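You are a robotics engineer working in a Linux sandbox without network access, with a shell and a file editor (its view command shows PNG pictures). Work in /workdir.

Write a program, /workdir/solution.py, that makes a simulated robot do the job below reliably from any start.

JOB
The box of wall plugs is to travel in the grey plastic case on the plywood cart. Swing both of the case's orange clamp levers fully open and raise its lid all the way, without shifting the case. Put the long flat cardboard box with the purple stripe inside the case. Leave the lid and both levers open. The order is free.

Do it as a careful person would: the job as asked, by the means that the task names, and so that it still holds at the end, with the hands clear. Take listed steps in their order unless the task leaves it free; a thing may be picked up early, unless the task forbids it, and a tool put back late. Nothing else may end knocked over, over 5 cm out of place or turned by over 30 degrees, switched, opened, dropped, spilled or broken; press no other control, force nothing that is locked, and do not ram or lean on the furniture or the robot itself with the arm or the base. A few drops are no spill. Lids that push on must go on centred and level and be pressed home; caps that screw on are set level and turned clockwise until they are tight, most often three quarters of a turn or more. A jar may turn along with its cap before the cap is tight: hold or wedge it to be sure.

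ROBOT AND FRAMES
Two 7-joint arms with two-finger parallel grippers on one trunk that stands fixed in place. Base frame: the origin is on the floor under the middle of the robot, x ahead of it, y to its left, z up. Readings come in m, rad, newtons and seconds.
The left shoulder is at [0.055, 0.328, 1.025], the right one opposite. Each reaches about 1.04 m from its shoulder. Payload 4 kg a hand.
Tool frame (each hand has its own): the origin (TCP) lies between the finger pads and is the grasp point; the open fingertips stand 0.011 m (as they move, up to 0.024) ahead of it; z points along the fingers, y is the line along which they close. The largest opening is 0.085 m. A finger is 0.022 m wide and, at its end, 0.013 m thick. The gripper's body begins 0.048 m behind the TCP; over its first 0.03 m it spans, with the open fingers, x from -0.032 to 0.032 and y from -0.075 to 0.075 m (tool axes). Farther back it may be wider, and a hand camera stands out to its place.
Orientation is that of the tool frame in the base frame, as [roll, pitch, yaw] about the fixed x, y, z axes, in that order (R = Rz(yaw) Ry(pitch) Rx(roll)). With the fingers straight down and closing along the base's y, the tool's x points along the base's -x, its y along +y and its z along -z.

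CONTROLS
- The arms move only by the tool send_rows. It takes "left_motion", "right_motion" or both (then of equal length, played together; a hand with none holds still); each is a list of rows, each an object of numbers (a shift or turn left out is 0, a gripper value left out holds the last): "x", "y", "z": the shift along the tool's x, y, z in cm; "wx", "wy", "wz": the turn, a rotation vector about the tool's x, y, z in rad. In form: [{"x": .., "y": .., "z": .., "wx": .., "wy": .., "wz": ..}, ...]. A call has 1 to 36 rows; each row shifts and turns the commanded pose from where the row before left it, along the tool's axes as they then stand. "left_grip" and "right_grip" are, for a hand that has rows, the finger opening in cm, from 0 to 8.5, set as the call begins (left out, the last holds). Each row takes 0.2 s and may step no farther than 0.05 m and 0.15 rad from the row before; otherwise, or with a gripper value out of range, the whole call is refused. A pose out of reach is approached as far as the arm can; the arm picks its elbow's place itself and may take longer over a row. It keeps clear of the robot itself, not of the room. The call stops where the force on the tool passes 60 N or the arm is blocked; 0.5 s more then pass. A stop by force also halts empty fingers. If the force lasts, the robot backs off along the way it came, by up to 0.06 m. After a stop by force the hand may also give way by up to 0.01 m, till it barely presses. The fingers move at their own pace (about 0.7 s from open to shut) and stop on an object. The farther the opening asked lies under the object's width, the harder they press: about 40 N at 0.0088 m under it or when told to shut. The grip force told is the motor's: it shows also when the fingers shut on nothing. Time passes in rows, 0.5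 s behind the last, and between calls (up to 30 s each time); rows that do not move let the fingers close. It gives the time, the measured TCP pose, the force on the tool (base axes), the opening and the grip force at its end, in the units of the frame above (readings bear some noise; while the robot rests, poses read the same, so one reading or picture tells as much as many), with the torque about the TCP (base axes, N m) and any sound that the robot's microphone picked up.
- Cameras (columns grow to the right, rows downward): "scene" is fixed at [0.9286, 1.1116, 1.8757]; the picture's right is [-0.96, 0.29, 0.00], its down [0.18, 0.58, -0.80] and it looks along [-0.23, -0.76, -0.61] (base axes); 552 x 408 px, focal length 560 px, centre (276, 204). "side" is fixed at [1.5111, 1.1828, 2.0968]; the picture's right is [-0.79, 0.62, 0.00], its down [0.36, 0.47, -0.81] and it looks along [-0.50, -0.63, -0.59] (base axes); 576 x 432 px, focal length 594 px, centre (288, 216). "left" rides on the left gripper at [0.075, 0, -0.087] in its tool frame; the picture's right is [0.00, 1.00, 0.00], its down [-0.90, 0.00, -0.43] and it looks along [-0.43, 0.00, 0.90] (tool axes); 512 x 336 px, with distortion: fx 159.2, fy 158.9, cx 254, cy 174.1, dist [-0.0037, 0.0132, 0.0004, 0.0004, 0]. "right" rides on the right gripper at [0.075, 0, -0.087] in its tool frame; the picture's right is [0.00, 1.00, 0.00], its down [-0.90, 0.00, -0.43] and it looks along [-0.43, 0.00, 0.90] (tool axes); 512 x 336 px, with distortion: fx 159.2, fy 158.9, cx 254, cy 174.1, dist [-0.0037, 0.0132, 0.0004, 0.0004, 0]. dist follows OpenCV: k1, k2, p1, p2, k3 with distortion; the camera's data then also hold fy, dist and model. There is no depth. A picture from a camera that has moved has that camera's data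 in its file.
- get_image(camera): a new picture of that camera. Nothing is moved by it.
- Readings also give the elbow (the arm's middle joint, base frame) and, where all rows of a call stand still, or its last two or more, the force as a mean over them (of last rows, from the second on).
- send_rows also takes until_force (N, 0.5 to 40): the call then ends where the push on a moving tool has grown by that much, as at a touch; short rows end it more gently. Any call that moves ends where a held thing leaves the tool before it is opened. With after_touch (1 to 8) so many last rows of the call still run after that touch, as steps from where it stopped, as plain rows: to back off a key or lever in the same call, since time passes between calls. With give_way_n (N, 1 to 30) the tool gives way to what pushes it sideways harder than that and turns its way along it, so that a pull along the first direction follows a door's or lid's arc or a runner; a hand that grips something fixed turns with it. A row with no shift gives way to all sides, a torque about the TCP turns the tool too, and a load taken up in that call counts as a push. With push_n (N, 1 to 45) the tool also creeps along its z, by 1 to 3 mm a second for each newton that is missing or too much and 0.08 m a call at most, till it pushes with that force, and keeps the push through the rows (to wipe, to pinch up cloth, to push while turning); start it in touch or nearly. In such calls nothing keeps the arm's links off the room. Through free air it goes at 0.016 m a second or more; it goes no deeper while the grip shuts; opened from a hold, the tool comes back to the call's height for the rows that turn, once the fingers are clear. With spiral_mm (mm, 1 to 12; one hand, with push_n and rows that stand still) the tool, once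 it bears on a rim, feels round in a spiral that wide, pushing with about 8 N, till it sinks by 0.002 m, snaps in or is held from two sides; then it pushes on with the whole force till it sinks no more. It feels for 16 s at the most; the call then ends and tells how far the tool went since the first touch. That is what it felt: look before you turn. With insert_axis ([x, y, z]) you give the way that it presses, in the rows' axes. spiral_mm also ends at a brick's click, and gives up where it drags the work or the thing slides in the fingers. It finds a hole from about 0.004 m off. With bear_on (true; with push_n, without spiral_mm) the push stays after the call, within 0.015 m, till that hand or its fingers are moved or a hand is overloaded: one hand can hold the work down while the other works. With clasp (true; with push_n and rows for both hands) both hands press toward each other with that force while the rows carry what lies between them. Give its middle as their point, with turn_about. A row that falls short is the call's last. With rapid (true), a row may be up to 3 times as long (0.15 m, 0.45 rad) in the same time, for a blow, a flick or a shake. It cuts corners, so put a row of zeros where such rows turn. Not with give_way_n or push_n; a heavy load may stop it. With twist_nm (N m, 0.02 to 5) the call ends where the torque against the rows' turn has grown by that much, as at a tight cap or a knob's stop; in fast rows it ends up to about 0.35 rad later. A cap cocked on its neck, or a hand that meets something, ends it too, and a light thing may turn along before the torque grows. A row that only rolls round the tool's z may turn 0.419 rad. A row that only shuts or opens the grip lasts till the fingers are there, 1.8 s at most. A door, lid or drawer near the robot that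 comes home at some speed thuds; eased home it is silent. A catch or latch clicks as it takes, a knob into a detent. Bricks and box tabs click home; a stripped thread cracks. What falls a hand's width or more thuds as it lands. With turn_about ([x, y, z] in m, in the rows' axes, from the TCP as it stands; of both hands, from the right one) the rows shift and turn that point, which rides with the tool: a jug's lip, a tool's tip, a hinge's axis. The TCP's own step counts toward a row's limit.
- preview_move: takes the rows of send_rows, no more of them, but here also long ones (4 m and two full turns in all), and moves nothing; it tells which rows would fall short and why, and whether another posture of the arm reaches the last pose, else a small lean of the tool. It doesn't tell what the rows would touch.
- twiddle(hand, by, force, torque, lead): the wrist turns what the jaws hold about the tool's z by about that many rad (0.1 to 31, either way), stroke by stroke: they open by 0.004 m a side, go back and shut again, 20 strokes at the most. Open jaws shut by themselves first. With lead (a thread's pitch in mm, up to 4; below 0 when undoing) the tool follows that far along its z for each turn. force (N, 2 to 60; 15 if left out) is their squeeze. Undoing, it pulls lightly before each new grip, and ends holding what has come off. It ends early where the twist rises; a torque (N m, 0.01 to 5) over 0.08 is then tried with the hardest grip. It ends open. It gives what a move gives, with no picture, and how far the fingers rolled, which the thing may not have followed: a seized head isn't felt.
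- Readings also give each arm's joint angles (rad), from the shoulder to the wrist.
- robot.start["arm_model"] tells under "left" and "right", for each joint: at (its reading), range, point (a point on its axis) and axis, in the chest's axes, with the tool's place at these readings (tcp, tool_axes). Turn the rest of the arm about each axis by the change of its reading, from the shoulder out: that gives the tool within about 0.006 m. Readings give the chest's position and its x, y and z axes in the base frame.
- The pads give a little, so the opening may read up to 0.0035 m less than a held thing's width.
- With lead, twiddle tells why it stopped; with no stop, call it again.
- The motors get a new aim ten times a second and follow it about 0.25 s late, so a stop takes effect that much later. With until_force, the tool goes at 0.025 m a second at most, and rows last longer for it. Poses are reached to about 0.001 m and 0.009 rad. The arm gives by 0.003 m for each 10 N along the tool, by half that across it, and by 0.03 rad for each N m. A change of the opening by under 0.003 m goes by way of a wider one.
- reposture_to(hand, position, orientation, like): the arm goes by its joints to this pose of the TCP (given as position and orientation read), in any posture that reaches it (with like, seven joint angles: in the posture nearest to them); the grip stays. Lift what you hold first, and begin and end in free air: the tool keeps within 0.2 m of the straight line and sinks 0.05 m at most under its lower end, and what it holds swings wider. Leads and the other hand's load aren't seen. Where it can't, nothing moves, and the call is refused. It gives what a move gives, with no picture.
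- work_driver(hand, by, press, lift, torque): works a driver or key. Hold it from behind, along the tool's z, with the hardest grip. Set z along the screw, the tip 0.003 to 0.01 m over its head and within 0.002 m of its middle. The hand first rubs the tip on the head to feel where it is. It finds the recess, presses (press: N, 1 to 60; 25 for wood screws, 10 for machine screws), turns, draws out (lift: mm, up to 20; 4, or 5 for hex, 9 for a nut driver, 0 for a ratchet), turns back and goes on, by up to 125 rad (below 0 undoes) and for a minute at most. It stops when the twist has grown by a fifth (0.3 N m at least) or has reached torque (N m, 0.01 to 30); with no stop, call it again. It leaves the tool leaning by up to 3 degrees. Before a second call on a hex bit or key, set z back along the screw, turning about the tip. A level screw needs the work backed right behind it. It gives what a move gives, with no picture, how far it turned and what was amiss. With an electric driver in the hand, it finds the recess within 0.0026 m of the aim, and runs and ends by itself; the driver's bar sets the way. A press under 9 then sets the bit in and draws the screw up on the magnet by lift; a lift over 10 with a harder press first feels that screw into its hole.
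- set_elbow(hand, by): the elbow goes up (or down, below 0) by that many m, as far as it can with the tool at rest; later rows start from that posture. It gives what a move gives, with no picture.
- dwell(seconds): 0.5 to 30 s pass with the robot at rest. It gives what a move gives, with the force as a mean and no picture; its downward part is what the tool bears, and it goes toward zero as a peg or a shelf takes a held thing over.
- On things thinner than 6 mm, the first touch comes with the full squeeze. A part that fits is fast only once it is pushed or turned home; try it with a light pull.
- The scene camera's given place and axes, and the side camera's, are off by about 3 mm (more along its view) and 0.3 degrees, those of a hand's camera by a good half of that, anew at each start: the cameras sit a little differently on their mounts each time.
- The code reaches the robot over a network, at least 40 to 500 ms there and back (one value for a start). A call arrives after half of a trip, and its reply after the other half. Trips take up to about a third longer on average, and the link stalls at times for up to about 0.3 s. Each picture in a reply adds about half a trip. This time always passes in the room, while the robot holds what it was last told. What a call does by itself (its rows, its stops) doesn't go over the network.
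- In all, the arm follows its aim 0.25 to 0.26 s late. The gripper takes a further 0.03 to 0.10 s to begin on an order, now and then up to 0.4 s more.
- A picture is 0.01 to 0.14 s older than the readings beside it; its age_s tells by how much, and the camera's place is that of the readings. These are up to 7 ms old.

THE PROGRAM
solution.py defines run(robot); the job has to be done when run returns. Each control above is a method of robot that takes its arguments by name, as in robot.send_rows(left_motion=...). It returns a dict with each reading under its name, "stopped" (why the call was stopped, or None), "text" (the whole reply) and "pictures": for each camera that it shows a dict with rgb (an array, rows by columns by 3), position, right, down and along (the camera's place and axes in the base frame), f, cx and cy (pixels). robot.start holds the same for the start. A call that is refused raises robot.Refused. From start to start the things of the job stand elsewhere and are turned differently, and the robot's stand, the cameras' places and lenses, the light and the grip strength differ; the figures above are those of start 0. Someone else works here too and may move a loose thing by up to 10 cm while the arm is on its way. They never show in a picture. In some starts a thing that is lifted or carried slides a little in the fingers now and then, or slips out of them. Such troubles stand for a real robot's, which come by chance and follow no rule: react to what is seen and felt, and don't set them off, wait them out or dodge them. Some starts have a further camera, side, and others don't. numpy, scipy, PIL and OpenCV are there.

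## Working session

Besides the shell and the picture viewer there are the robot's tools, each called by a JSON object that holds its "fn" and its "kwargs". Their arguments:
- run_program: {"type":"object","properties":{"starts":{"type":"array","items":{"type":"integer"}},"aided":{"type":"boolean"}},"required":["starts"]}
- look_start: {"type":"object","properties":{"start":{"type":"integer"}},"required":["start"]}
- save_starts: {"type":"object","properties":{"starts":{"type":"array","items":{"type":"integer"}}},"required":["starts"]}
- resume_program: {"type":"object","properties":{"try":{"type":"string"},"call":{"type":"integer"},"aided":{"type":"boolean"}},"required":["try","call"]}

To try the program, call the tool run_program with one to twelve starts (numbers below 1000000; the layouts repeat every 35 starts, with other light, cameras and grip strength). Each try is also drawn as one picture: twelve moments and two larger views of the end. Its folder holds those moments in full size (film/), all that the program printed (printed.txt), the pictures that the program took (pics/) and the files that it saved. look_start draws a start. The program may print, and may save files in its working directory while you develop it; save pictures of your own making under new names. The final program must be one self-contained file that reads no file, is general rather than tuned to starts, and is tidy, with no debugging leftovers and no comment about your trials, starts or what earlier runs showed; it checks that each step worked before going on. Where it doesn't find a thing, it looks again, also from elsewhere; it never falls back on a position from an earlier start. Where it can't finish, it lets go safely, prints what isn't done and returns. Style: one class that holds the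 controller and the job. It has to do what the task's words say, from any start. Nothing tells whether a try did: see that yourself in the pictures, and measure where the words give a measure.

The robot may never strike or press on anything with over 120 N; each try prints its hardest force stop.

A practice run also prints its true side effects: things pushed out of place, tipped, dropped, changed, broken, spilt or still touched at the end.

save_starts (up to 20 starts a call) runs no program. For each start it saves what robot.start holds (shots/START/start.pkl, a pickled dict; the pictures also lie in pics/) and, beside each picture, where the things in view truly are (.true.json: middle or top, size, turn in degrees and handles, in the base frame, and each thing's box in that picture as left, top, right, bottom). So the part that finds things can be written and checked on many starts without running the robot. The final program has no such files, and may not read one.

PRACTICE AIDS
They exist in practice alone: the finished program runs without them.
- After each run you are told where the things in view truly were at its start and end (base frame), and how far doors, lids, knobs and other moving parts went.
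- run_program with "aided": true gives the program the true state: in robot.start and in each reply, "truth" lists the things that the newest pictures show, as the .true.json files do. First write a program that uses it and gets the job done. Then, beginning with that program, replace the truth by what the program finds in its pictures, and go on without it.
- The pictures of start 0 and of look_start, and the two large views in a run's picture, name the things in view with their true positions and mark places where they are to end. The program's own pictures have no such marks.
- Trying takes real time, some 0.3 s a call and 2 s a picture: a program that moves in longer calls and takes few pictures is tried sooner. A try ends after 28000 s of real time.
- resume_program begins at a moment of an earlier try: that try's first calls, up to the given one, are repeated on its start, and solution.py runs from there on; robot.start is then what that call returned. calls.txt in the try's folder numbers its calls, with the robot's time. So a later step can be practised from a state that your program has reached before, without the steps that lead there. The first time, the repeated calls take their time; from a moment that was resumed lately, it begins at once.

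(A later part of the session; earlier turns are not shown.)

View /tmp/m.png

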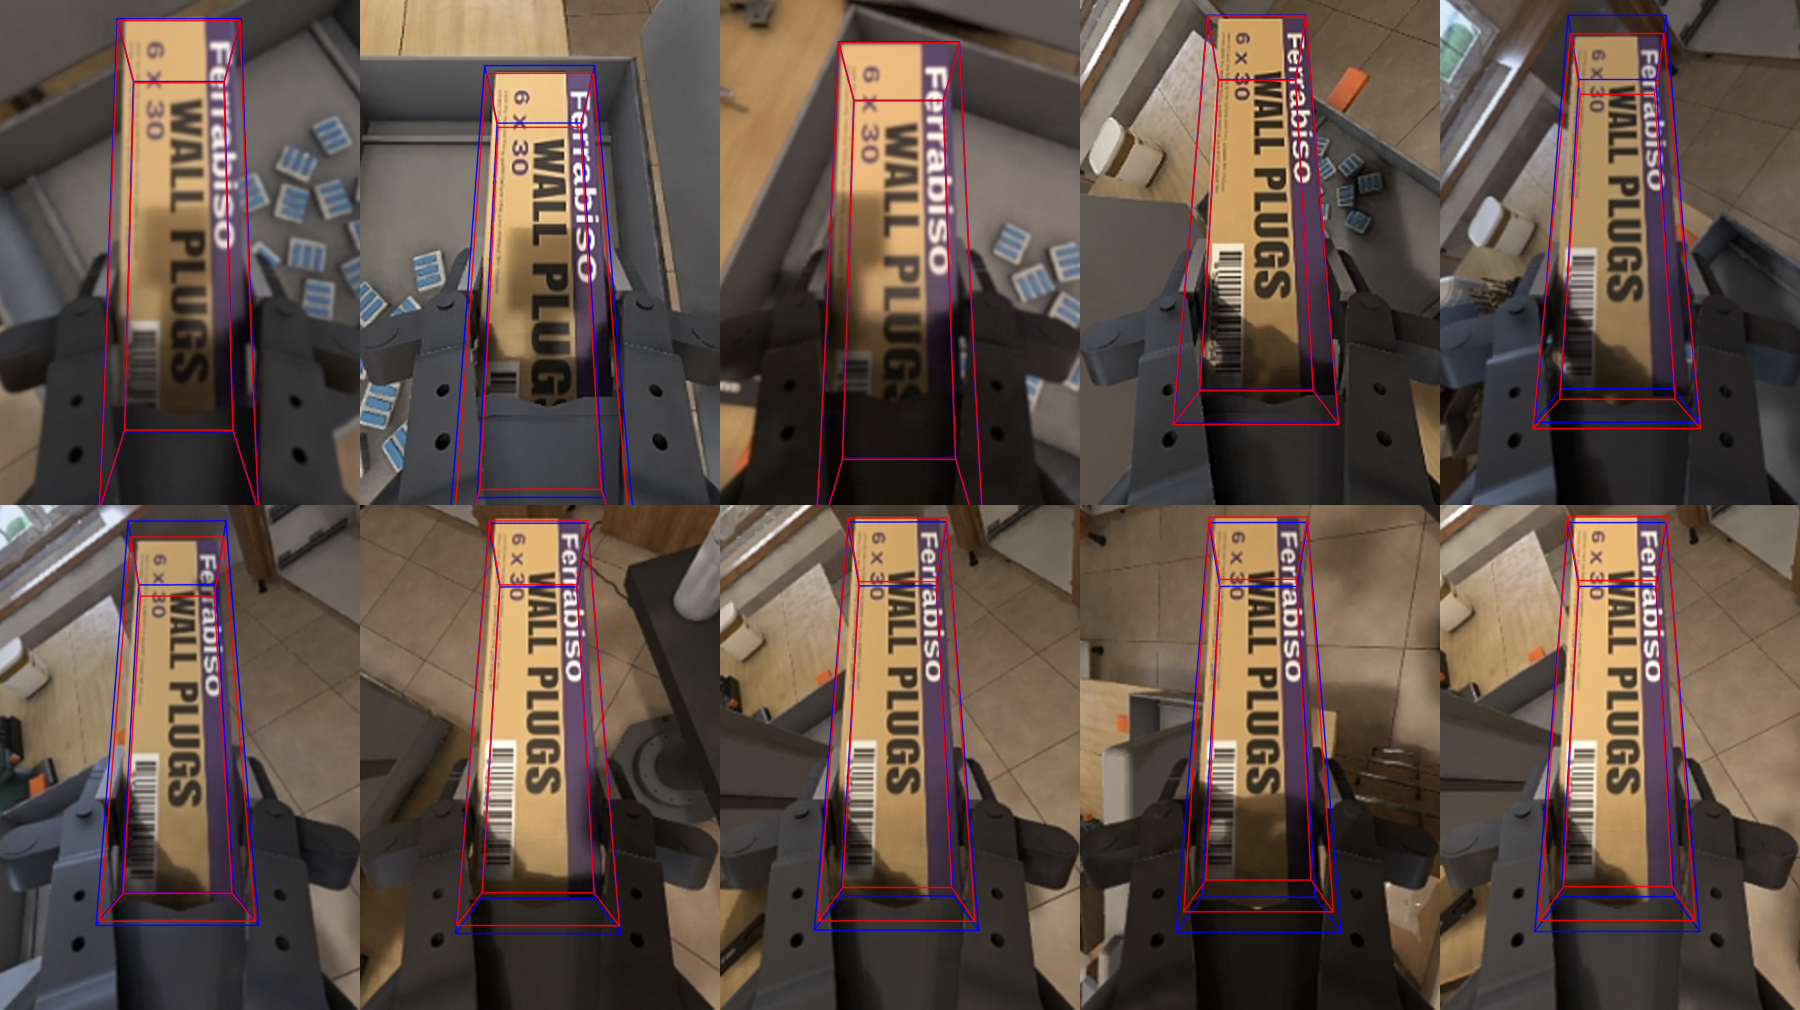

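```bash
cd /workdir; wc -l src/*.py dev/*; cat src/10_geometry.py
```

```text
   270 src/10_geometry.py
   177 src/20_plans.py
   130 src/25_boxplans.py
   133 src/30_vision.py
   149 src/35_boxvision.py
   445 src/40_job.py
    80 dev/aid.py
    70 dev/base.py
    19 dev/common.py
     3 dev/contents.npy
    39 dev/e1.py
    32 dev/e2.py
    42 dev/e3.py
    41 dev/e4.py
    25 dev/e5.py
    21 dev/e6.py
    20 dev/e7.py
     8 dev/e8.py
    33 dev/fake.py
    33 dev/kin.py
     3 dev/lg.sh
    18 dev/lib.py
     2 dev/mk.sh
    12 dev/mont.py
    24 dev/ov.py
    65 dev/plan1.py
    46 dev/plan2.py
    16 dev/plan3.py
    16 dev/plan4.py
    10 dev/plan5.py
    27 dev/plan6.py
     8 dev/pm.py
    15 dev/r1.py
    25 dev/r2.py
     8 dev/show.py
     9 dev/summ.py
    10 dev/t1.py
    19 dev/t2.py
    14 dev/t3.py
     7 dev/t4.py
     8 dev/t5.py
    10 dev/t6.py
    17 dev/truth.py
    23 dev/v1.py
    13 dev/v10.py
    15 dev/v11.py
    37 dev/v2.py
    24 dev/v3.py
    10 dev/v4.py
    20 dev/v5.py
    11 dev/v6.py
     8 dev/v7.py
    19 dev/v8.py
     8 dev/v9.py
  2347 total
"""Swing the case's two levers open, raise its lid and put the box of wall plugs inside.

Poses are 4x4 matrices. A block (a cuboid) is the 4x4 matrix that maps the cube [-1, 1]^3 onto it.
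The case's frame lies on the bench under the case's middle: x to its front, y along its hinge, z up.
"""
import itertools

import cv2
import numpy as np
from scipy import ndimage
from scipy.spatial.transform import Rotation

X, Y, Z = np.eye(3)
CUBE = np.array(list(itertools.product((-1.0, 1.0), repeat=3)))
RANDOM = np.random.default_rng(0)


# ---------------------------------------------------------------- poses and blocks

def unit(v):
    return v / np.maximum(np.linalg.norm(v, axis=-1, keepdims=True), 1e-12)


def pose(position=(0, 0, 0), axes=np.eye(3)):
    position = np.asarray(position, float)
    out = np.zeros(np.broadcast_shapes(position.shape[:-1], axes.shape[:-2]) + (4, 4))
    out[..., :3, :3], out[..., :3, 3], out[..., 3, 3] = axes, position, 1
    return out


def spin(vector):
    """Rotation matrices of rotation vectors."""
    vector = np.asarray(vector, float)
    return Rotation.from_rotvec(vector.reshape(-1, 3)).as_matrix().reshape(vector.shape + (3,))


def swing(pivot, axis, degrees):
    """The motion that turns about an axis through a pivot."""
    return pose(pivot, spin(np.radians(degrees)[..., None] * axis)) @ pose(-pivot)


def shifted(choice):
    """Poses from shifts along x, y, z and turns in degrees about z, y and x, as far as these are given."""
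    full = np.zeros(choice.shape[:-1] + (6,))
    full[..., :choice.shape[-1]] = choice
    return pose(full[..., :3], spin(np.radians(full[..., :2:-1])))


def place(frame, points):
    return points @ frame[..., :3, :3].swapaxes(-1, -2) + frame[..., None, :3, 3]


def block(x, y, z):
    low, high = np.array([x, y, z], float).T
    return pose((low + high) / 2, np.diag(np.abs(high - low) / 2))


def grown(blocks, margin):
    out = np.array(blocks)
    out[..., :3, :3] *= 1 + margin / np.linalg.norm(out[..., :3, :3], axis=-2, keepdims=True)
    return out


def blend(start, end, shares):
    """Poses on the straight way between two poses; the shares of the way become the last index."""
    turn = end[..., :3, :3] @ start[..., :3, :3].swapaxes(-1, -2)
    turn = Rotation.from_matrix(turn.reshape(-1, 3, 3)).as_rotvec().reshape(turn.shape[:-2] + (1, 3))
    shares = np.asarray(shares)[:, None]
    position = start[..., None, :3, 3] * (1 - shares) + end[..., None, :3, 3] * shares
    return pose(position, spin(turn * shares) @ start[..., None, :3, :3])


def apart(a, b):
    """Distance and angle between two poses."""
    cosine = (np.sum(a[..., :3, :3] * b[..., :3, :3], axis=(-1, -2)) - 1) / 2
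    return np.linalg.norm(a[..., :3, 3] - b[..., :3, 3], axis=-1), np.arccos(np.clip(cosine, -1, 1))


def subdivide(start, goals, step, angle):
    """The way from a pose through the goals, in steps no longer than given."""
    out = []
    for goal in goals:
        distance, turn = apart(start, goal)
        count = max(1, int(np.ceil(max(distance / step, turn / angle))))
        out.extend(blend(start, goal, np.arange(1, count + 1) / count))
        start = goal
    return np.array(out)


def shadows(a, b):
    """The axes that may part two blocks, with the blocks' offset and joint half width along each."""
    a, b = np.broadcast_arrays(a.astype(np.float32), b.astype(np.float32))
    edges = np.concatenate([a[..., :3, :3], b[..., :3, :3]], -1)
    ways = unit(edges.swapaxes(-1, -2))
    across = np.cross(ways[..., :3, None, :], ways[..., None, 3:, :]).reshape(ways.shape[:-2] + (9, 3))
    across = np.where(np.abs(across).sum(-1, keepdims=True) < 1e-3, ways[..., :1, :], across)
    axes = np.concatenate([ways, unit(across)], -2)
    return axes, (axes @ (b - a)[..., :3, 3:])[..., 0], np.abs(axes @ edges).sum(-1)


def clearance(moving, fixed, far=0.08):
    """The least gap, up to far, between two sets of blocks (last index); below 0 where they overlap."""
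    a, b = np.broadcast_arrays(moving[..., :, None, :, :], fixed[..., None, :, :, :])
    half = np.linalg.norm(fixed[..., :3, :3], axis=-2)
    middle = (moving[..., :, None, None, :3, 3] - fixed[..., None, :, None, :3, 3]) @ (
        fixed[..., :3, :3] / half[..., None, :])[..., None, :, :, :]
    radius = np.linalg.norm(moving[..., :3, :3], axis=(-1, -2))[..., None]
    near = np.linalg.norm(np.maximum(np.abs(middle[..., 0, :]) - half[..., None, :, :], 0), axis=-1) - radius < far
    gaps = np.full(near.shape, far)
    _, offset, width = shadows(a[near], b[near])
    gaps[near] = np.minimum((np.abs(offset) - width).max(-1), far)
    return gaps.min((-1, -2))


def travel(moving, fixed, way):
    """How far a set of blocks goes along a way till it meets another (inf: never), and the contact's normal."""
    axes, offset, width = shadows(moving[..., :, None, :, :], fixed[..., None, :, :, :])
    rate = (axes * np.asarray(way)[..., None, None, None, :]).sum(-1)
    rate = np.where(np.abs(rate) < 1e-6, 1e-6, rate)
    enter, leave = offset / rate - width / np.abs(rate), offset / rate + width / np.abs(rate)
    normal = np.take_along_axis(axes, enter.argmax(-1)[..., None, None], -2)[..., 0, :]
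    first = np.where(enter.max(-1) <= leave.min(-1), enter.max(-1), np.inf)
    first, normal = first.reshape(first.shape[:-2] + (-1,)), normal.reshape(first.shape[:-2] + (-1, 3))
    return first.min(-1), np.take_along_axis(normal, first.argmin(-1)[..., None, None], -2)[..., 0, :]


def search(score, bounds, tries=600, rounds=12):
    """The best parameters within bounds and their score: the best of random samples, bred on."""
    low, high = np.array(bounds, float).T
    samples = RANDOM.uniform(low, high, (tries, len(low)))
    values = np.concatenate([score(part) for part in np.array_split(samples, 1 + tries // 200)])
    for count in np.geomspace(32, 8, rounds).astype(int):
        kept = np.argsort(-values)[:count]
        samples, values = samples[kept], values[kept]
        parent, a, b = samples[RANDOM.integers(count, size=(3, 64))]
        step = (a - b) * RANDOM.uniform(0, 0.8, (64, 1)) + RANDOM.normal(size=a.shape) * (high - low) * count / 1200
        fresh = np.clip(parent + step, low, high)
        samples, values = np.vstack([samples, fresh]), np.concatenate([values, score(fresh)])
    return samples[values.argmax()], values.max()


def merit(margin, enough):
    """Score of a margin: 0 with enough, -1 with none, and falling fast below that."""
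    lack = np.clip(1 - margin / enough, 0, 30)
    return -np.where(lack < 1, lack ** 2, 25 * lack - 24)


# ---------------------------------------------------------------- the things of the job

BENCH = pose(0.88 * Z)
HALF_TURN = pose(axes=spin(np.pi * Z))

BODY = block((-0.13, 0.13), (-0.18, 0.18), (0, 0.085))
FLOOR = 0.005
BOTTOM = block((-0.13, 0.13), (-0.18, 0.18), (-0.1, FLOOR))
WALLS = np.array([block((s * 0.125, s * 0.13), (-0.18, 0.18), (0, 0.085)) for s in (-1, 1)]
                 + [block((-0.13, 0.13), (s * 0.175, s * 0.18), (0, 0.085)) for s in (-1, 1)])
LID_TOP, LID_FRONT = 0.11, 0.13
LID = block((-0.13, 0.13), (-0.18, 0.18), (0.085, LID_TOP))
TAB = block((0.13, 0.144), (-0.05, 0.05), (0.097, 0.105))
HINGE = np.array([-0.134, 0, 0.097])
LID_OPEN = 105.0
LEVER_LENGTH = 0.0525
LEVER = block((-0.005, 0.005), (-0.018, 0.018), (-0.003, LEVER_LENGTH))     # about its pivot
PIVOTS = np.array([[0.137, -0.108, 0.055], [0.137, 0.108, 0.055]])
LEVER_FREE, LEVER_DRAGGED, LEVER_OPEN = 30.0, 40.0, 80.0

# Other things may stand anywhere round the case and its open levers, up to this height.
CLUTTER = (-0.5, 0.21)
SURROUNDINGS = np.array([block((0.19, 3), (-3, 3), CLUTTER), block((-3, -0.16), (-3, 3), CLUTTER),
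                         block((-3, 3), (0.21, 3), CLUTTER), block((-3, 3), (-3, -0.21), CLUTTER)])

PLUG_BOX = block((-0.0875, 0.0875), (-0.025, 0.025), (-0.021, 0.021))
ON_ITS_SIDE = block((-0.0875, 0.0875), (-0.021, 0.021), (-0.025, 0.025))


def lid_frame(degrees):
    return swing(HINGE, -Y, np.asarray(degrees, float))


def lever_frame(index, degrees):
    return pose(PIVOTS[index], spin(np.radians(degrees)[..., None] * Y))


def case_blocks(lid, levers):
    """The case with its lid and levers at these angles: lid, tab, levers, walls and floor."""
    lid = lid_frame(lid)[..., None, :, :] @ np.array([LID, TAB])
    rest = np.array([lever_frame(index, angle) @ LEVER for index, angle in enumerate(levers)] + [*WALLS, BOTTOM])
    return np.concatenate([lid, np.broadcast_to(rest, lid.shape[:-3] + rest.shape)], -3)


# ---------------------------------------------------------------- the robot

HANDS = ('left', 'right')
OTHER = dict(zip(HANDS, HANDS[::-1]))
SHOULDERS = {'left': np.array([0.06, 0.335, 1.025]), 'right': np.array([0.06, -0.335, 1.025])}
JOINT_SIGNS = {'left': np.ones(7), 'right': np.array([-1, 1, -1, 1, -1, 1, -1])}
FULL_OPENING, HOOK_OPENING = 0.085, 0.075
GRIP_DEPTH, RELEASE = 0.011, 0.016      # of the TCP under the box's top; how much wider the fingers open to let go
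SQUEEZE = 0.013             # the opening asked for lies this far under the box's width
HOVER = 0.014               # of the fingers over a lever
BEARING = [0.008, 0.0075, 0.006, 0.004, 0.002]      # how far the aim lies under the lever's top along the drag
CAMERA = pose((0.075, 0, -0.087), unit(np.array([[0, 1, 0], [-0.9, 0, -0.43], [-0.43, 0, 0.9]])).T)
UPPER_ARM, FOREARM, HAND_LENGTH = 0.4208, 0.3143, 0.3095
AT_REST = np.array([0, -0.18, 0, 1.41, 0, 1.1, 0])      # joint angles with the hand drawn back and high
FINGERS = 4                 # the first blocks of the hand are the two pads and their backs


def fingertip(opening):
    """How far the fingertips stand ahead of the TCP."""
    return np.sqrt(0.0575 ** 2 - (opening / 2 - 0.0055) ** 2) - 0.0343


def hand_blocks(opening):
    """The hand in the tool frame: pads, finger backs, knuckles, links, palm, body, plug, cameras and wrist."""
    half, tip = opening / 2, fingertip(opening)
    knuckle = -0.033 + 2.4 * (tip - fingertip(FULL_OPENING))
    slant = np.arcsin((half - 0.0055) / 0.0575)
    finger = [block((-0.011, 0.011), (half, half + 0.0075), (tip - 0.0375, tip)),
              block((-0.009, 0.009), (half + 0.0075, half + 0.0135), (tip - 0.045, tip - 0.005)),
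              block((-0.007, 0.007), (half + 0.012, half + 0.036), (-0.07, knuckle)),
              pose([0, 0.0127, -0.079], spin(-slant * X)) @ block((-0.0195, 0.0195), (-0.006, 0.006), (0, 0.064))]
    fingers = [pose(axes=np.diag([side, side, 1])) @ part for part in finger for side in (-1, 1)]
    return np.array(fingers + [block((-0.02, 0.02), (-0.03, 0.03), (-0.07, -0.05)),
                               block((-0.032, 0.032), (-0.04, 0.04), (-0.145, -0.062)),
                               block((-0.054, -0.03), (-0.022, 0.022), (-0.125, -0.083)),
                               block((0.03, 0.1), (-0.02, 0.02), (-0.13, -0.083)),
                               block((0.03, 0.09), (-0.047, 0.047), (-0.2, -0.145)),
                               block((-0.038, 0.038), (-0.038, 0.038), (-0.31, -0.145))])


def aimed(shoulder, target, angles):
    """Tool axes: from pointing at the target with the camera on top, dipped, veered and rolled by three angles."""
    ahead = unit((target - shoulder) * [1, 1, 0])
    level = np.stack([np.broadcast_to(Z, ahead.shape), np.cross(ahead, Z), ahead], -1)
    dip, veer, roll = np.moveaxis(np.radians(angles), -1, 0)[..., None]
    return level @ spin(-dip * Y + veer * X) @ spin(roll * Z)


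def arm_shape(shoulder, tools):
    """With the elbow up, at these tool poses: the reach to spare (m), the arm's two links and its joint angles."""
    wrist = tools[..., :3, 3] - HAND_LENGTH * tools[..., :3, 2]
    span = np.linalg.norm(wrist - shoulder, axis=-1, keepdims=True)
    along = (wrist - shoulder) / span
    side = unit(np.cross(along, Z))
    foot = np.clip((span ** 2 + UPPER_ARM ** 2 - FOREARM ** 2) / (2 * span), 0, UPPER_ARM)
    elbow = shoulder + along * foot + np.cross(side, along) * np.sqrt(UPPER_ARM ** 2 - foot ** 2)
    links, leans = [], []
    for a, b, length in ((shoulder, elbow, UPPER_ARM), (elbow, wrist, FOREARM)):
        way = unit(b - a)
        axes = np.stack([np.cross(side, way), side, way], -1)
        links.append(pose((a + b) / 2, axes * [0.045, 0.055, length / 2 + 0.03]))
        leans.append(np.arctan2(axes[..., 2, 0], way[..., 2]))
    hand = axes.swapaxes(-1, -2) @ tools[..., :3, :3]
    joints = np.stack([-np.arctan2(along[..., 1], along[..., 0]), leans[0], 0 * leans[0], leans[1] - leans[0],
                       np.arctan2(-hand[..., 1, 2], -hand[..., 0, 2]), np.arccos(np.clip(hand[..., 2, 2], -1, 1)),
                       np.arctan2(-hand[..., 2, 1], hand[..., 2, 0])], -1)
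    rolls = np.abs(np.unwrap(joints[..., [4, 6]], axis=-2)).max(-1)
    spare = np.minimum.reduce([UPPER_ARM + FOREARM - 0.004 - span[..., 0], span[..., 0] - 0.27,
                               0.2 * (1.98 - joints[..., 5]), 0.1 * (2.85 - rolls)])
    return spare, np.stack(links, -3), joints


def arm_pose(shoulder, joints):
    """The tool poses at these joint angles, with the elbow up."""
    q = np.moveaxis(joints, -1, 0)[..., None]
    upper = spin(-q[0] * Z) @ spin(q[1] * Y)
    fore = upper @ spin(q[3] * Y)
    axes = fore @ spin((q[4] + np.pi) * Z) @ spin(-q[5] * Y) @ spin(q[6] * Z)
    return pose(shoulder + UPPER_ARM * upper[..., 2] + FOREARM * fore[..., 2] + HAND_LENGTH * axes[..., 2], axes)
```

```bash
cd /workdir; cat src/40_job.py
```

```text
# ---------------------------------------------------------------- the controller and the job

ATTEMPTS = 10
LOOKOUTS = grid((0.8, 0.5), (0.3, 0, -0.3), 1.0).reshape(-1, 3)


class Job:
    """Each step checks its outcome and raises RuntimeError where it failed; the job then looks afresh and goes on."""

    def __init__(self, robot):
        self.robot = robot
        self.readings = robot.start
        self.fixed_cameras = [camera for camera in robot.start['pictures'] if camera not in HANDS]
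        self.aim = {hand: self.tool(hand) for hand in HANDS}
        self.opening = {hand: FULL_OPENING for hand in HANDS}
        self.postured, self.at_work = set(), None
        self.heard = ''
        self.case = pose(-X) @ BENCH        # out of the way until it is found
        self.lid, self.levers = 0.0, [0.0, 0.0]
        self.contents = None
        self.box, self.shape = None, PLUG_BOX       # the box's pose where it was last known to be
        self.holder, self.grasp = None, None        # the hand that holds the box, and its pose in the box's frame
        self.way_up = None                          # from a place where that hand can set the box down
        self.stowed = False

    # ---- moving

    def tool(self, hand):
        axes = Rotation.from_euler('xyz', self.readings[f'{hand}_orientation']).as_matrix()
        return pose(self.readings[f'{hand}_position'], axes)

    def in_case(self, poses):
        return np.linalg.inv(self.case) @ poses

    def shoulder(self, hand):
        """The shoulder in the case's frame."""
        return self.in_case(pose(SHOULDERS[hand]))[:3, 3]

    def case_shape(self):
        return case_blocks(self.lid, self.levers)

    def hand_shape(self, hand):
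        blocks = hand_blocks(self.opening[hand])
        return np.concatenate([[np.linalg.inv(self.grasp) @ self.shape], blocks]) if hand == self.holder else blocks

    def arm_links(self, hand):
        return arm_shape(SHOULDERS[hand], self.aim[hand][None])[1][0]

    def rows(self, hand, path):
        steps = np.linalg.inv(np.concatenate([[self.aim[hand]], path[:-1]])) @ path
        numbers = np.hstack([100 * steps[:, :3, 3], Rotation.from_matrix(steps[:, :3, :3]).as_rotvec()])
        return [dict(zip(('x', 'y', 'z', 'wx', 'wy', 'wz'), row)) for row in numbers.tolist()]

    def move(self, hand, goals, step=0.045, opening=None, touch=None):
        """Goes through the poses. Tells whether a touch of the given force ended the way."""
        options = {} if touch is None else {'until_force': touch}
        if opening is not None:
            options[f'{hand}_grip'], self.opening[hand] = 100 * opening, opening
        path = subdivide(self.aim[hand], goals, step, 0.14)
        for part in np.array_split(path, -(-len(path) // 36)):
            self.readings = self.robot.send_rows(**{f'{hand}_motion': self.rows(hand, part)}, **options)
            self.heard += ' '.join(line for line in self.readings['text'].splitlines() if line.startswith('heard'))
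            distance, turn = apart(self.tool(hand), part[-1])
            stopped = self.readings['stopped'] or (distance > 0.012 or turn > 0.06) and 'it fell short'
            self.aim[hand] = self.tool(hand) if stopped else part[-1]
            self.check_hold()
            if stopped and (touch is None or not self.readings['stopped']):
                raise RuntimeError(f'the {hand} hand was stopped: {stopped}')
            if stopped:
                return True
        return False

    def grip(self, hand, opening):
        self.move(hand, [self.aim[hand]], opening=opening)

    def obstacles(self, hand):
        """The case and the other arm, in the case's frame."""
        other = OTHER[hand]
        arm = np.concatenate([self.aim[other] @ self.hand_shape(other), self.arm_links(other)])
        return np.concatenate([self.case_shape(), self.in_case(arm)])

    def way(self, hand, goal):
        start, goal = self.in_case(np.array([self.aim[hand], goal]))
        lack, path = plan_way(SHOULDERS[hand], self.case, start, goal, self.hand_shape(hand), self.obstacles(hand))
        if lack > WAY_ROOM / 2:
            raise RuntimeError(f'there is no clear way for the {hand} hand')
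        return self.case @ path

    def reposture(self, hand, like):
        """At rest, takes up the posture that the plans count on, with the wrist turned as for the given pose."""
        joints = AT_REST.copy()
        joints[[4, 6]] = arm_shape(SHOULDERS[hand], like[None])[2][0, [4, 6]]
        goal = arm_pose(SHOULDERS[hand], joints)
        self.readings = self.robot.reposture_to(
            hand=hand, position=goal[:3, 3].tolist(), like=(joints * JOINT_SIGNS[hand]).tolist(),
            orientation=Rotation.from_matrix(goal[:3, :3]).as_euler('xyz').tolist())
        self.aim[hand] = self.tool(hand)
        self.postured.add(hand)

    def rest(self, hand):
        goal = arm_pose(SHOULDERS[hand], AT_REST)
        if hand in self.postured and hand != self.holder and apart(self.aim[hand], goal)[0] > 0.01:
            self.move(hand, self.way(hand, goal))

    def reaches(self, hand, path):
        picks = np.unique(np.linspace(0, len(path) - 1, 36).round().astype(int))
        return 'short' not in self.robot.preview_move(**{f'{hand}_motion': self.rows(hand, path[picks])})['text']

    def go(self, hand, task, opening=None):
        """Brings the hand to the first pose of a task, in a posture that gets through all of it."""
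        self.rest(OTHER[hand])
        self.at_work = hand
        if opening is not None:
            self.opening[hand] = opening
        if hand not in self.postured:
            self.move(hand, [pose(0.12 * Z) @ self.aim[hand]], opening=opening)
            self.reposture(hand, task[0])
        path = self.way(hand, task[0])
        if hand != self.holder and not self.reaches(hand, np.concatenate([path, task])):
            self.rest(hand)
            self.reposture(hand, task[0])
            path = self.way(hand, task[0])
        self.move(hand, path, opening=opening)

    def best_hand(self, plan):
        """The free hand for which a plan, made from its name, scores best; the score; the plan."""
        plans = {hand: plan(hand) for hand in HANDS if hand != self.holder}
        hand = max(plans, key=lambda hand: plans[hand][0] + (hand == self.at_work))
        return (hand, *plans[hand])

    # ---- looking

    def view(self, camera):
        """A new picture, in the base frame."""
        hiding = [self.case @ grown(self.case_shape()[:int(self.lid > 0)], -0.004)]
        for hand in HANDS:
            blocks = np.concatenate([hand_blocks(self.opening[hand]), hand_blocks(FULL_OPENING)[FINGERS:2 * FINGERS]])
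            hiding += [grown(self.aim[hand] @ blocks, 0.004), self.arm_links(hand)]
        return view_of(self.robot.get_image(camera=camera)['pictures'][camera], np.concatenate(hiding))

    def look(self, points, hand=None, rolls=(-60, 60)):
        """A view from a hand that is brought over the points, which are given in the case's frame."""
        def plan(hand):
            return plan_look(self.shoulder(hand), points, self.hand_shape(hand), self.case_shape(), self.lid, rolls)

        hand, _, tool = self.best_hand(plan) if hand is None else (hand, *plan(hand))
        self.go(hand, self.case @ tool[None])
        return self.view(hand)

    def scout(self, *spots):
        """Views of the bench, in its frame: from the fixed cameras, then from a hand over one spot after another."""
        for camera in self.fixed_cameras:
            yield within(BENCH, self.view(camera))
        for spot in (*spots, *LOOKOUTS):
            yield within(BENCH, self.look(place(self.in_case(pose(spot)), CUBE * [0.1, 0.1, 0])))

    def survey(self):
        """Finds the case, and how its lid and levers stand."""
        for hand in HANDS:
            self.rest(hand)
        for view in self.scout():
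            likeness, guess = spot_case(view)
            if likeness > 0.6 and self.measure_case(BENCH @ guess):
                return
            if likeness <= 0.6 and self.lid > 0 and self.measure_lid(within(np.linalg.inv(BENCH) @ self.case, view)):
                return
        raise RuntimeError('the case is not to be seen')

    def measure_case(self, guess):
        """Measures the shut case from two views, between which the camera turns half round, and finds its front."""
        self.case, self.lid = guess, 0.0
        hand = min(HANDS, key=lambda hand: np.linalg.norm(self.shoulder(hand)))
        corners = CUBE[1::2] * [0.12, 0.14, LID_TOP]
        views = [within(guess, self.look(corners, hand, rolls)) for rolls in ((-100, -70), (70, 100))]
        matches, motions = zip(*[fit_edges(view, LID_EDGES, 0.025) for view in views])
        if min(matches) < 0.42 or apart(*motions)[0] > 0.02:
            return False
        motion = settle(np.array(motions), [view['eye'] for view in views])
        for turned in (motion, motion @ HALF_TURN):
            seen = [lever_angle([within(turned, view) for view in views], index, 0) for index in (0, 1)]
            if None not in seen:
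                self.case = guess @ turned
                for index, angle in enumerate(seen):
                    self.note_lever(index, angle)
                return True
        return False

    def measure_lid(self, view):
        """Tells whether the view shows the case in its place with the lid up, and notes how far that stands open."""
        match, motion = fit_edges(view, RIM_EDGES, 0.012)
        angle = lid_angle(within(motion, view))
        if match < 0.45 or angle is None:
            return False
        if self.lid < LID_OPEN:
            self.lid = LID_OPEN if angle > LID_OPEN - 2 else angle - 2
        return True

    def note_lever(self, index, angle):
        """A lever counts as fully open once it was pushed all the way and no picture denies it."""
        if self.levers[index] < LEVER_OPEN or angle < 66:
            self.levers[index] = 0 if angle < 8 else min(angle, 70)

    def see_lever(self, index):
        for rolls in ((-60, 60), (60, 100), (-100, -60)):
            view = within(self.case, self.look(PIVOTS[index] + (CUBE + X + Z) * 0.03, rolls=rolls))
            angle = lever_angle([view], index, self.lid)
            if angle is not None:
                return self.note_lever(index, angle)
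        raise RuntimeError('a lever is not to be seen')

    def check_case(self, hand):
        edges = RIM_EDGES if self.lid else LID_EDGES
        views = (within(self.case, self.view(camera)) for camera in (hand, *self.fixed_cameras))
        if not any(fit_edges(view, edges, 0.01)[0] > 0.45 for view in views):
            raise RuntimeError('the case is no longer where it was')

    # ---- levers and lid

    def drag_lever(self, index):
        hand, _, path = self.best_hand(lambda hand: plan_drag(self.shoulder(hand), index, self.levers, self.lid))
        path = self.case @ path
        self.go(hand, np.concatenate([pose(HOVER * Z) @ path[:1], path]), opening=0)
        self.check_case(hand)
        if not self.move(hand, pose(-0.006 * Z) @ path[:1], step=0.004, touch=2.5):
            raise RuntimeError('the fingers did not meet the lever')
        self.move(hand, pose(-np.outer(BEARING, Z)) @ path, step=0.005)
        self.move(hand, pose(HOVER * Z) @ path[-1:], step=0.008)
        self.levers[index] = LEVER_DRAGGED

    def best_push(self, index, lid):
        return self.best_hand(lambda hand: plan_push(self.shoulder(hand), index, self.levers, lid))

    def push_lever(self, index, hand, path):
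        path = self.case @ path
        self.go(hand, np.concatenate([pose(HOVER * Z) @ path[:1], path[:5]]), opening=0)
        self.heard = ''
        if self.move(hand, path[:1], step=0.004, touch=4):
            self.move(hand, pose(HOVER * Z) @ path[:1], step=0.008)
        else:
            self.move(hand, path[1:5], step=0.005)
            for further in path[5:]:
                if 'click' not in self.heard:
                    self.move(hand, [further], step=0.002)
            self.move(hand, [pose(HOVER * Z) @ path[2]], step=0.01)
            self.levers[index] = LEVER_OPEN
        if 'click' not in self.heard:
            self.see_lever(index)

    def open_lever(self, index):
        """Opens a lever fully; or, where the rest is better reached with the lid up, only till it frees the lid."""
        for _ in range(4):
            if self.levers[index] == LEVER_OPEN:
                return
            if self.levers[index] < LEVER_FREE:
                self.drag_lever(index)
            hand, value, path = self.best_push(index, self.lid)
            if self.lid == 0 and value < -1 and value < self.best_push(index, LID_OPEN)[1] - 0.8:
                self.see_lever(index)
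                if self.levers[index] >= LEVER_FREE:
                    return
            else:
                self.push_lever(index, hand, path)
        if self.levers[index] < LEVER_OPEN:
            raise RuntimeError('a lever does not open')

    def raise_lid(self):
        hand, _, arc = self.best_hand(lambda hand: plan_hook(self.shoulder(hand), self.lid, self.levers))
        entry = self.case @ hook_entry(arc[0], self.lid)
        under = self.case @ pose(lid_frame(self.lid)[:3, :3] @ [0, 0, -0.006]) @ arc[0]
        clear = self.case @ hook_entry(hook_entry(arc[-3], LID_OPEN), LID_OPEN)
        arc = self.case @ arc
        self.go(hand, np.concatenate([[entry], arc]), opening=HOOK_OPENING)
        self.check_case(hand)
        if self.move(hand, [under], step=0.005, touch=3) or self.move(hand, arc[:2], step=0.005, touch=6):
            self.move(hand, [under, entry], step=0.005)
            raise RuntimeError('the lid does not come up')
        self.lid = 90.0
        self.move(hand, arc[2:-1])
        at_its_stop = self.move(hand, arc[-1:], step=0.0012, touch=1.8)
        self.move(hand, [arc[-3], clear], step=0.01)
        if not at_its_stop:
            raise RuntimeError("the lid's stop was not felt")
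        self.lid = LID_OPEN

    def open_case(self):
        order = sorted((0, 1), key=lambda index: min(np.linalg.norm(self.shoulder(hand) - PIVOTS[index]) for hand in HANDS))
        if self.lid < LID_OPEN:
            for index in order:
                self.open_lever(index)
            self.raise_lid()
        for index in order:
            self.open_lever(index)

    # ---- the box

    def look_inside(self):
        view = within(self.case, self.look(CUBE[1::2] * [0.12, 0.17, FLOOR]))
        if fit_edges(view, RIM_EDGES, 0.012)[0] < 0.42:
            raise RuntimeError('the open case is not seen where it was')
        return view

    def find_box(self):
        """Finds the box from afar, and measures it from near by."""
        for view in self.scout(*([] if self.box is None else [self.box[:3, 3], self.case[:3, 3]])):
            likeness, box, shape = spot_box(view)
            if likeness > 0.65:
                near = self.look(place(self.in_case(BENCH @ box) @ shape, CUBE))
                likeness, box, shape = spot_box(within(BENCH, near))
                if likeness > 0.8:
                    self.box, self.shape = BENCH @ box, shape
                    return
        raise RuntimeError('the box is not to be seen')

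    def box_is_inside(self):
        corners = place(self.in_case(self.box) @ self.shape, CUBE)
        return (np.abs(corners) < [0.132, 0.182, 0.09]).all()

    def check_hold(self):
        if self.holder and self.readings[f'{self.holder}_finger_gap'] < 2 * self.shape[1, 1] - 0.008:
            self.box, self.holder = self.aim[self.holder] @ np.linalg.inv(self.grasp), None
            raise RuntimeError('the box slipped out of the fingers')

    def close_on_box(self, hand, grasp):
        width = 2 * self.shape[1, 1]
        self.grip(hand, width - SQUEEZE)
        if abs(self.readings[f'{hand}_finger_gap'] - width) > 0.006:
            self.grip(hand, FULL_OPENING)
            raise RuntimeError('the fingers did not take the box')
        self.holder, self.grasp = hand, grasp

    def choose_pick(self):
        """The hand that picks the box up, the box's pose with its x away from that hand's shoulder, and the grasp."""
        box, case = self.in_case(self.box), self.case_shape()
        boxes = {hand: box if (box[:3, 3] - self.shoulder(hand)) @ box[:3, 0] > 0 else box @ HALF_TURN for hand in HANDS}
        hand, offered, offer = self.best_hand(lambda hand: plan_offer(self.shoulder(hand), boxes[hand], self.shape, case))
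        alone, grasp = plan_grasp(self.shoulder(hand), self.shape, case, self.contents,
                                  lambda grasps: pick_merit(self.shoulder(hand), boxes[hand], self.shape, grasps, case)[0])
        if alone < offered - 1.5 and alone < offered - 1.5 + self.plan_taking(OTHER[hand], offer)[0]:
            grasp = offer
        return hand, boxes[hand], grasp

    def pick_up(self):
        hand, box, grasp = self.choose_pick()
        for _ in range(3):
            way_up = pick_merit(self.shoulder(hand), box, self.shape, grasp[None], self.case_shape())[1][0]
            self.go(hand, self.case @ way_up[::-1], opening=FULL_OPENING)
            likeness, seen = fit_box(within(self.case, self.view(hand)), box, self.shape, [0.012, 0.012, 0, 0.012, 5])
            if likeness < 0.8:
                raise RuntimeError('the box is no longer where it was')
            motion, (distance, turn) = seen @ np.linalg.inv(box), apart(seen, box)
            box = seen
            if distance < 0.01 and turn < 0.07:
                break
        self.way_up = self.case @ motion @ way_up
        if self.move(hand, self.way_up[::-1], step=0.005, touch=5):
            self.move(hand, self.way_up[-1:], step=0.01)
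            raise RuntimeError('the fingers met something on their way to the box')
        self.close_on_box(hand, grasp)
        self.move(hand, self.way_up[1:], step=0.01)

    def plan_taking(self, taker, given):
        """The score and the grasp with which a hand takes the box from the other's grasp."""
        value, grasp = plan_grasp(self.shoulder(taker), self.shape, self.case_shape(), self.contents,
                                  lambda grasps: sharing_merit(grasps, HALF_TURN @ given))
        return value, HALF_TURN @ grasp

    def hand_over(self, grasp):
        giver, taker = self.holder, OTHER[self.holder]
        shoulders = np.array([self.shoulder(giver), self.shoulder(taker)])
        self.rest(taker)
        obstacles = self.obstacles(giver), self.case_shape()
        box = self.case @ plan_meeting(shoulders, [self.grasp, grasp], self.shape, obstacles)[1]
        self.go(giver, [box @ self.grasp])
        self.go(taker, box @ grasp @ pose(np.outer([-APPROACH, 0], Z)), opening=FULL_OPENING)
        likeness, seen = fit_box(self.view(taker), box, self.shape, [0.03, 0.008, 0.015, 0.005, 3, 15])
        if likeness < 0.75:
            raise RuntimeError('the box is not seen in the hand')
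        self.grasp = np.linalg.inv(seen) @ self.aim[giver]
        if sharing_merit(grasp[None], self.grasp)[0] < -0.9:
            raise RuntimeError('the box has slid in the fingers')
        approach = seen @ grasp @ pose(np.outer([-APPROACH, 0], Z))
        if self.move(taker, approach, step=0.005, touch=4):
            self.move(taker, approach[:1], step=0.01)
            raise RuntimeError('the fingers met something on their way to the box')
        self.close_on_box(taker, grasp)
        self.grip(giver, FULL_OPENING)
        self.move(giver, [self.aim[giver] @ pose(-APPROACH * Z)], step=0.015)

    def set_down(self):
        """Lowers the box till it rests, lets go and rises again."""
        hand, way_up = self.holder, self.way_up
        self.go(hand, way_up[::-1])
        self.move(hand, [way_up[1], pose(-0.015 * Z) @ way_up[0]], step=0.004, touch=5)
        self.box, self.holder = self.aim[hand] @ np.linalg.inv(self.grasp), None
        self.grip(hand, 2 * self.shape[1, 1] + RELEASE)
        self.move(hand, way_up[1:], step=0.015)

    def plan_stowing(self):
        return plan_place(self.shoulder(self.holder), self.shape, self.grasp, self.case_shape(), self.contents)

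    def stow_box(self):
        if self.contents is None:
            self.contents = case_contents([self.look_inside()])
        if self.holder is None:
            self.find_box()
            if self.box_is_inside():
                return
            self.pick_up()
        value, way_up = self.plan_stowing()
        if value < -2:
            other_value, grasp = self.plan_taking(OTHER[self.holder], self.grasp)
            if other_value > value + 1:
                self.hand_over(grasp)
                value, way_up = self.plan_stowing()
        self.way_up = self.case @ way_up
        self.set_down()
        likeness, seen = fit_box(self.look_inside(), self.in_case(self.box), self.shape, [0.03, 0.015, 0.015, 0, 8])
        self.box = self.case @ seen
        if likeness < 0.75 or not self.box_is_inside():
            raise RuntimeError('the box is not seen inside the case')

    # ---- the job

    def run(self):
        for _ in range(ATTEMPTS):
            try:
                if self.holder is None:
                    self.survey()
                    self.open_case()
                self.stow_box()
                self.stowed = True
                break
            except (RuntimeError, self.robot.Refused) as trouble:
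                print(f'Trying again: {trouble}.')
        if self.holder:
            self.set_down()
        for hand in HANDS:
            self.rest(hand)
        print('done', self.stowed, self.lid, self.levers)


def run(robot):
    Job(robot).run()
```

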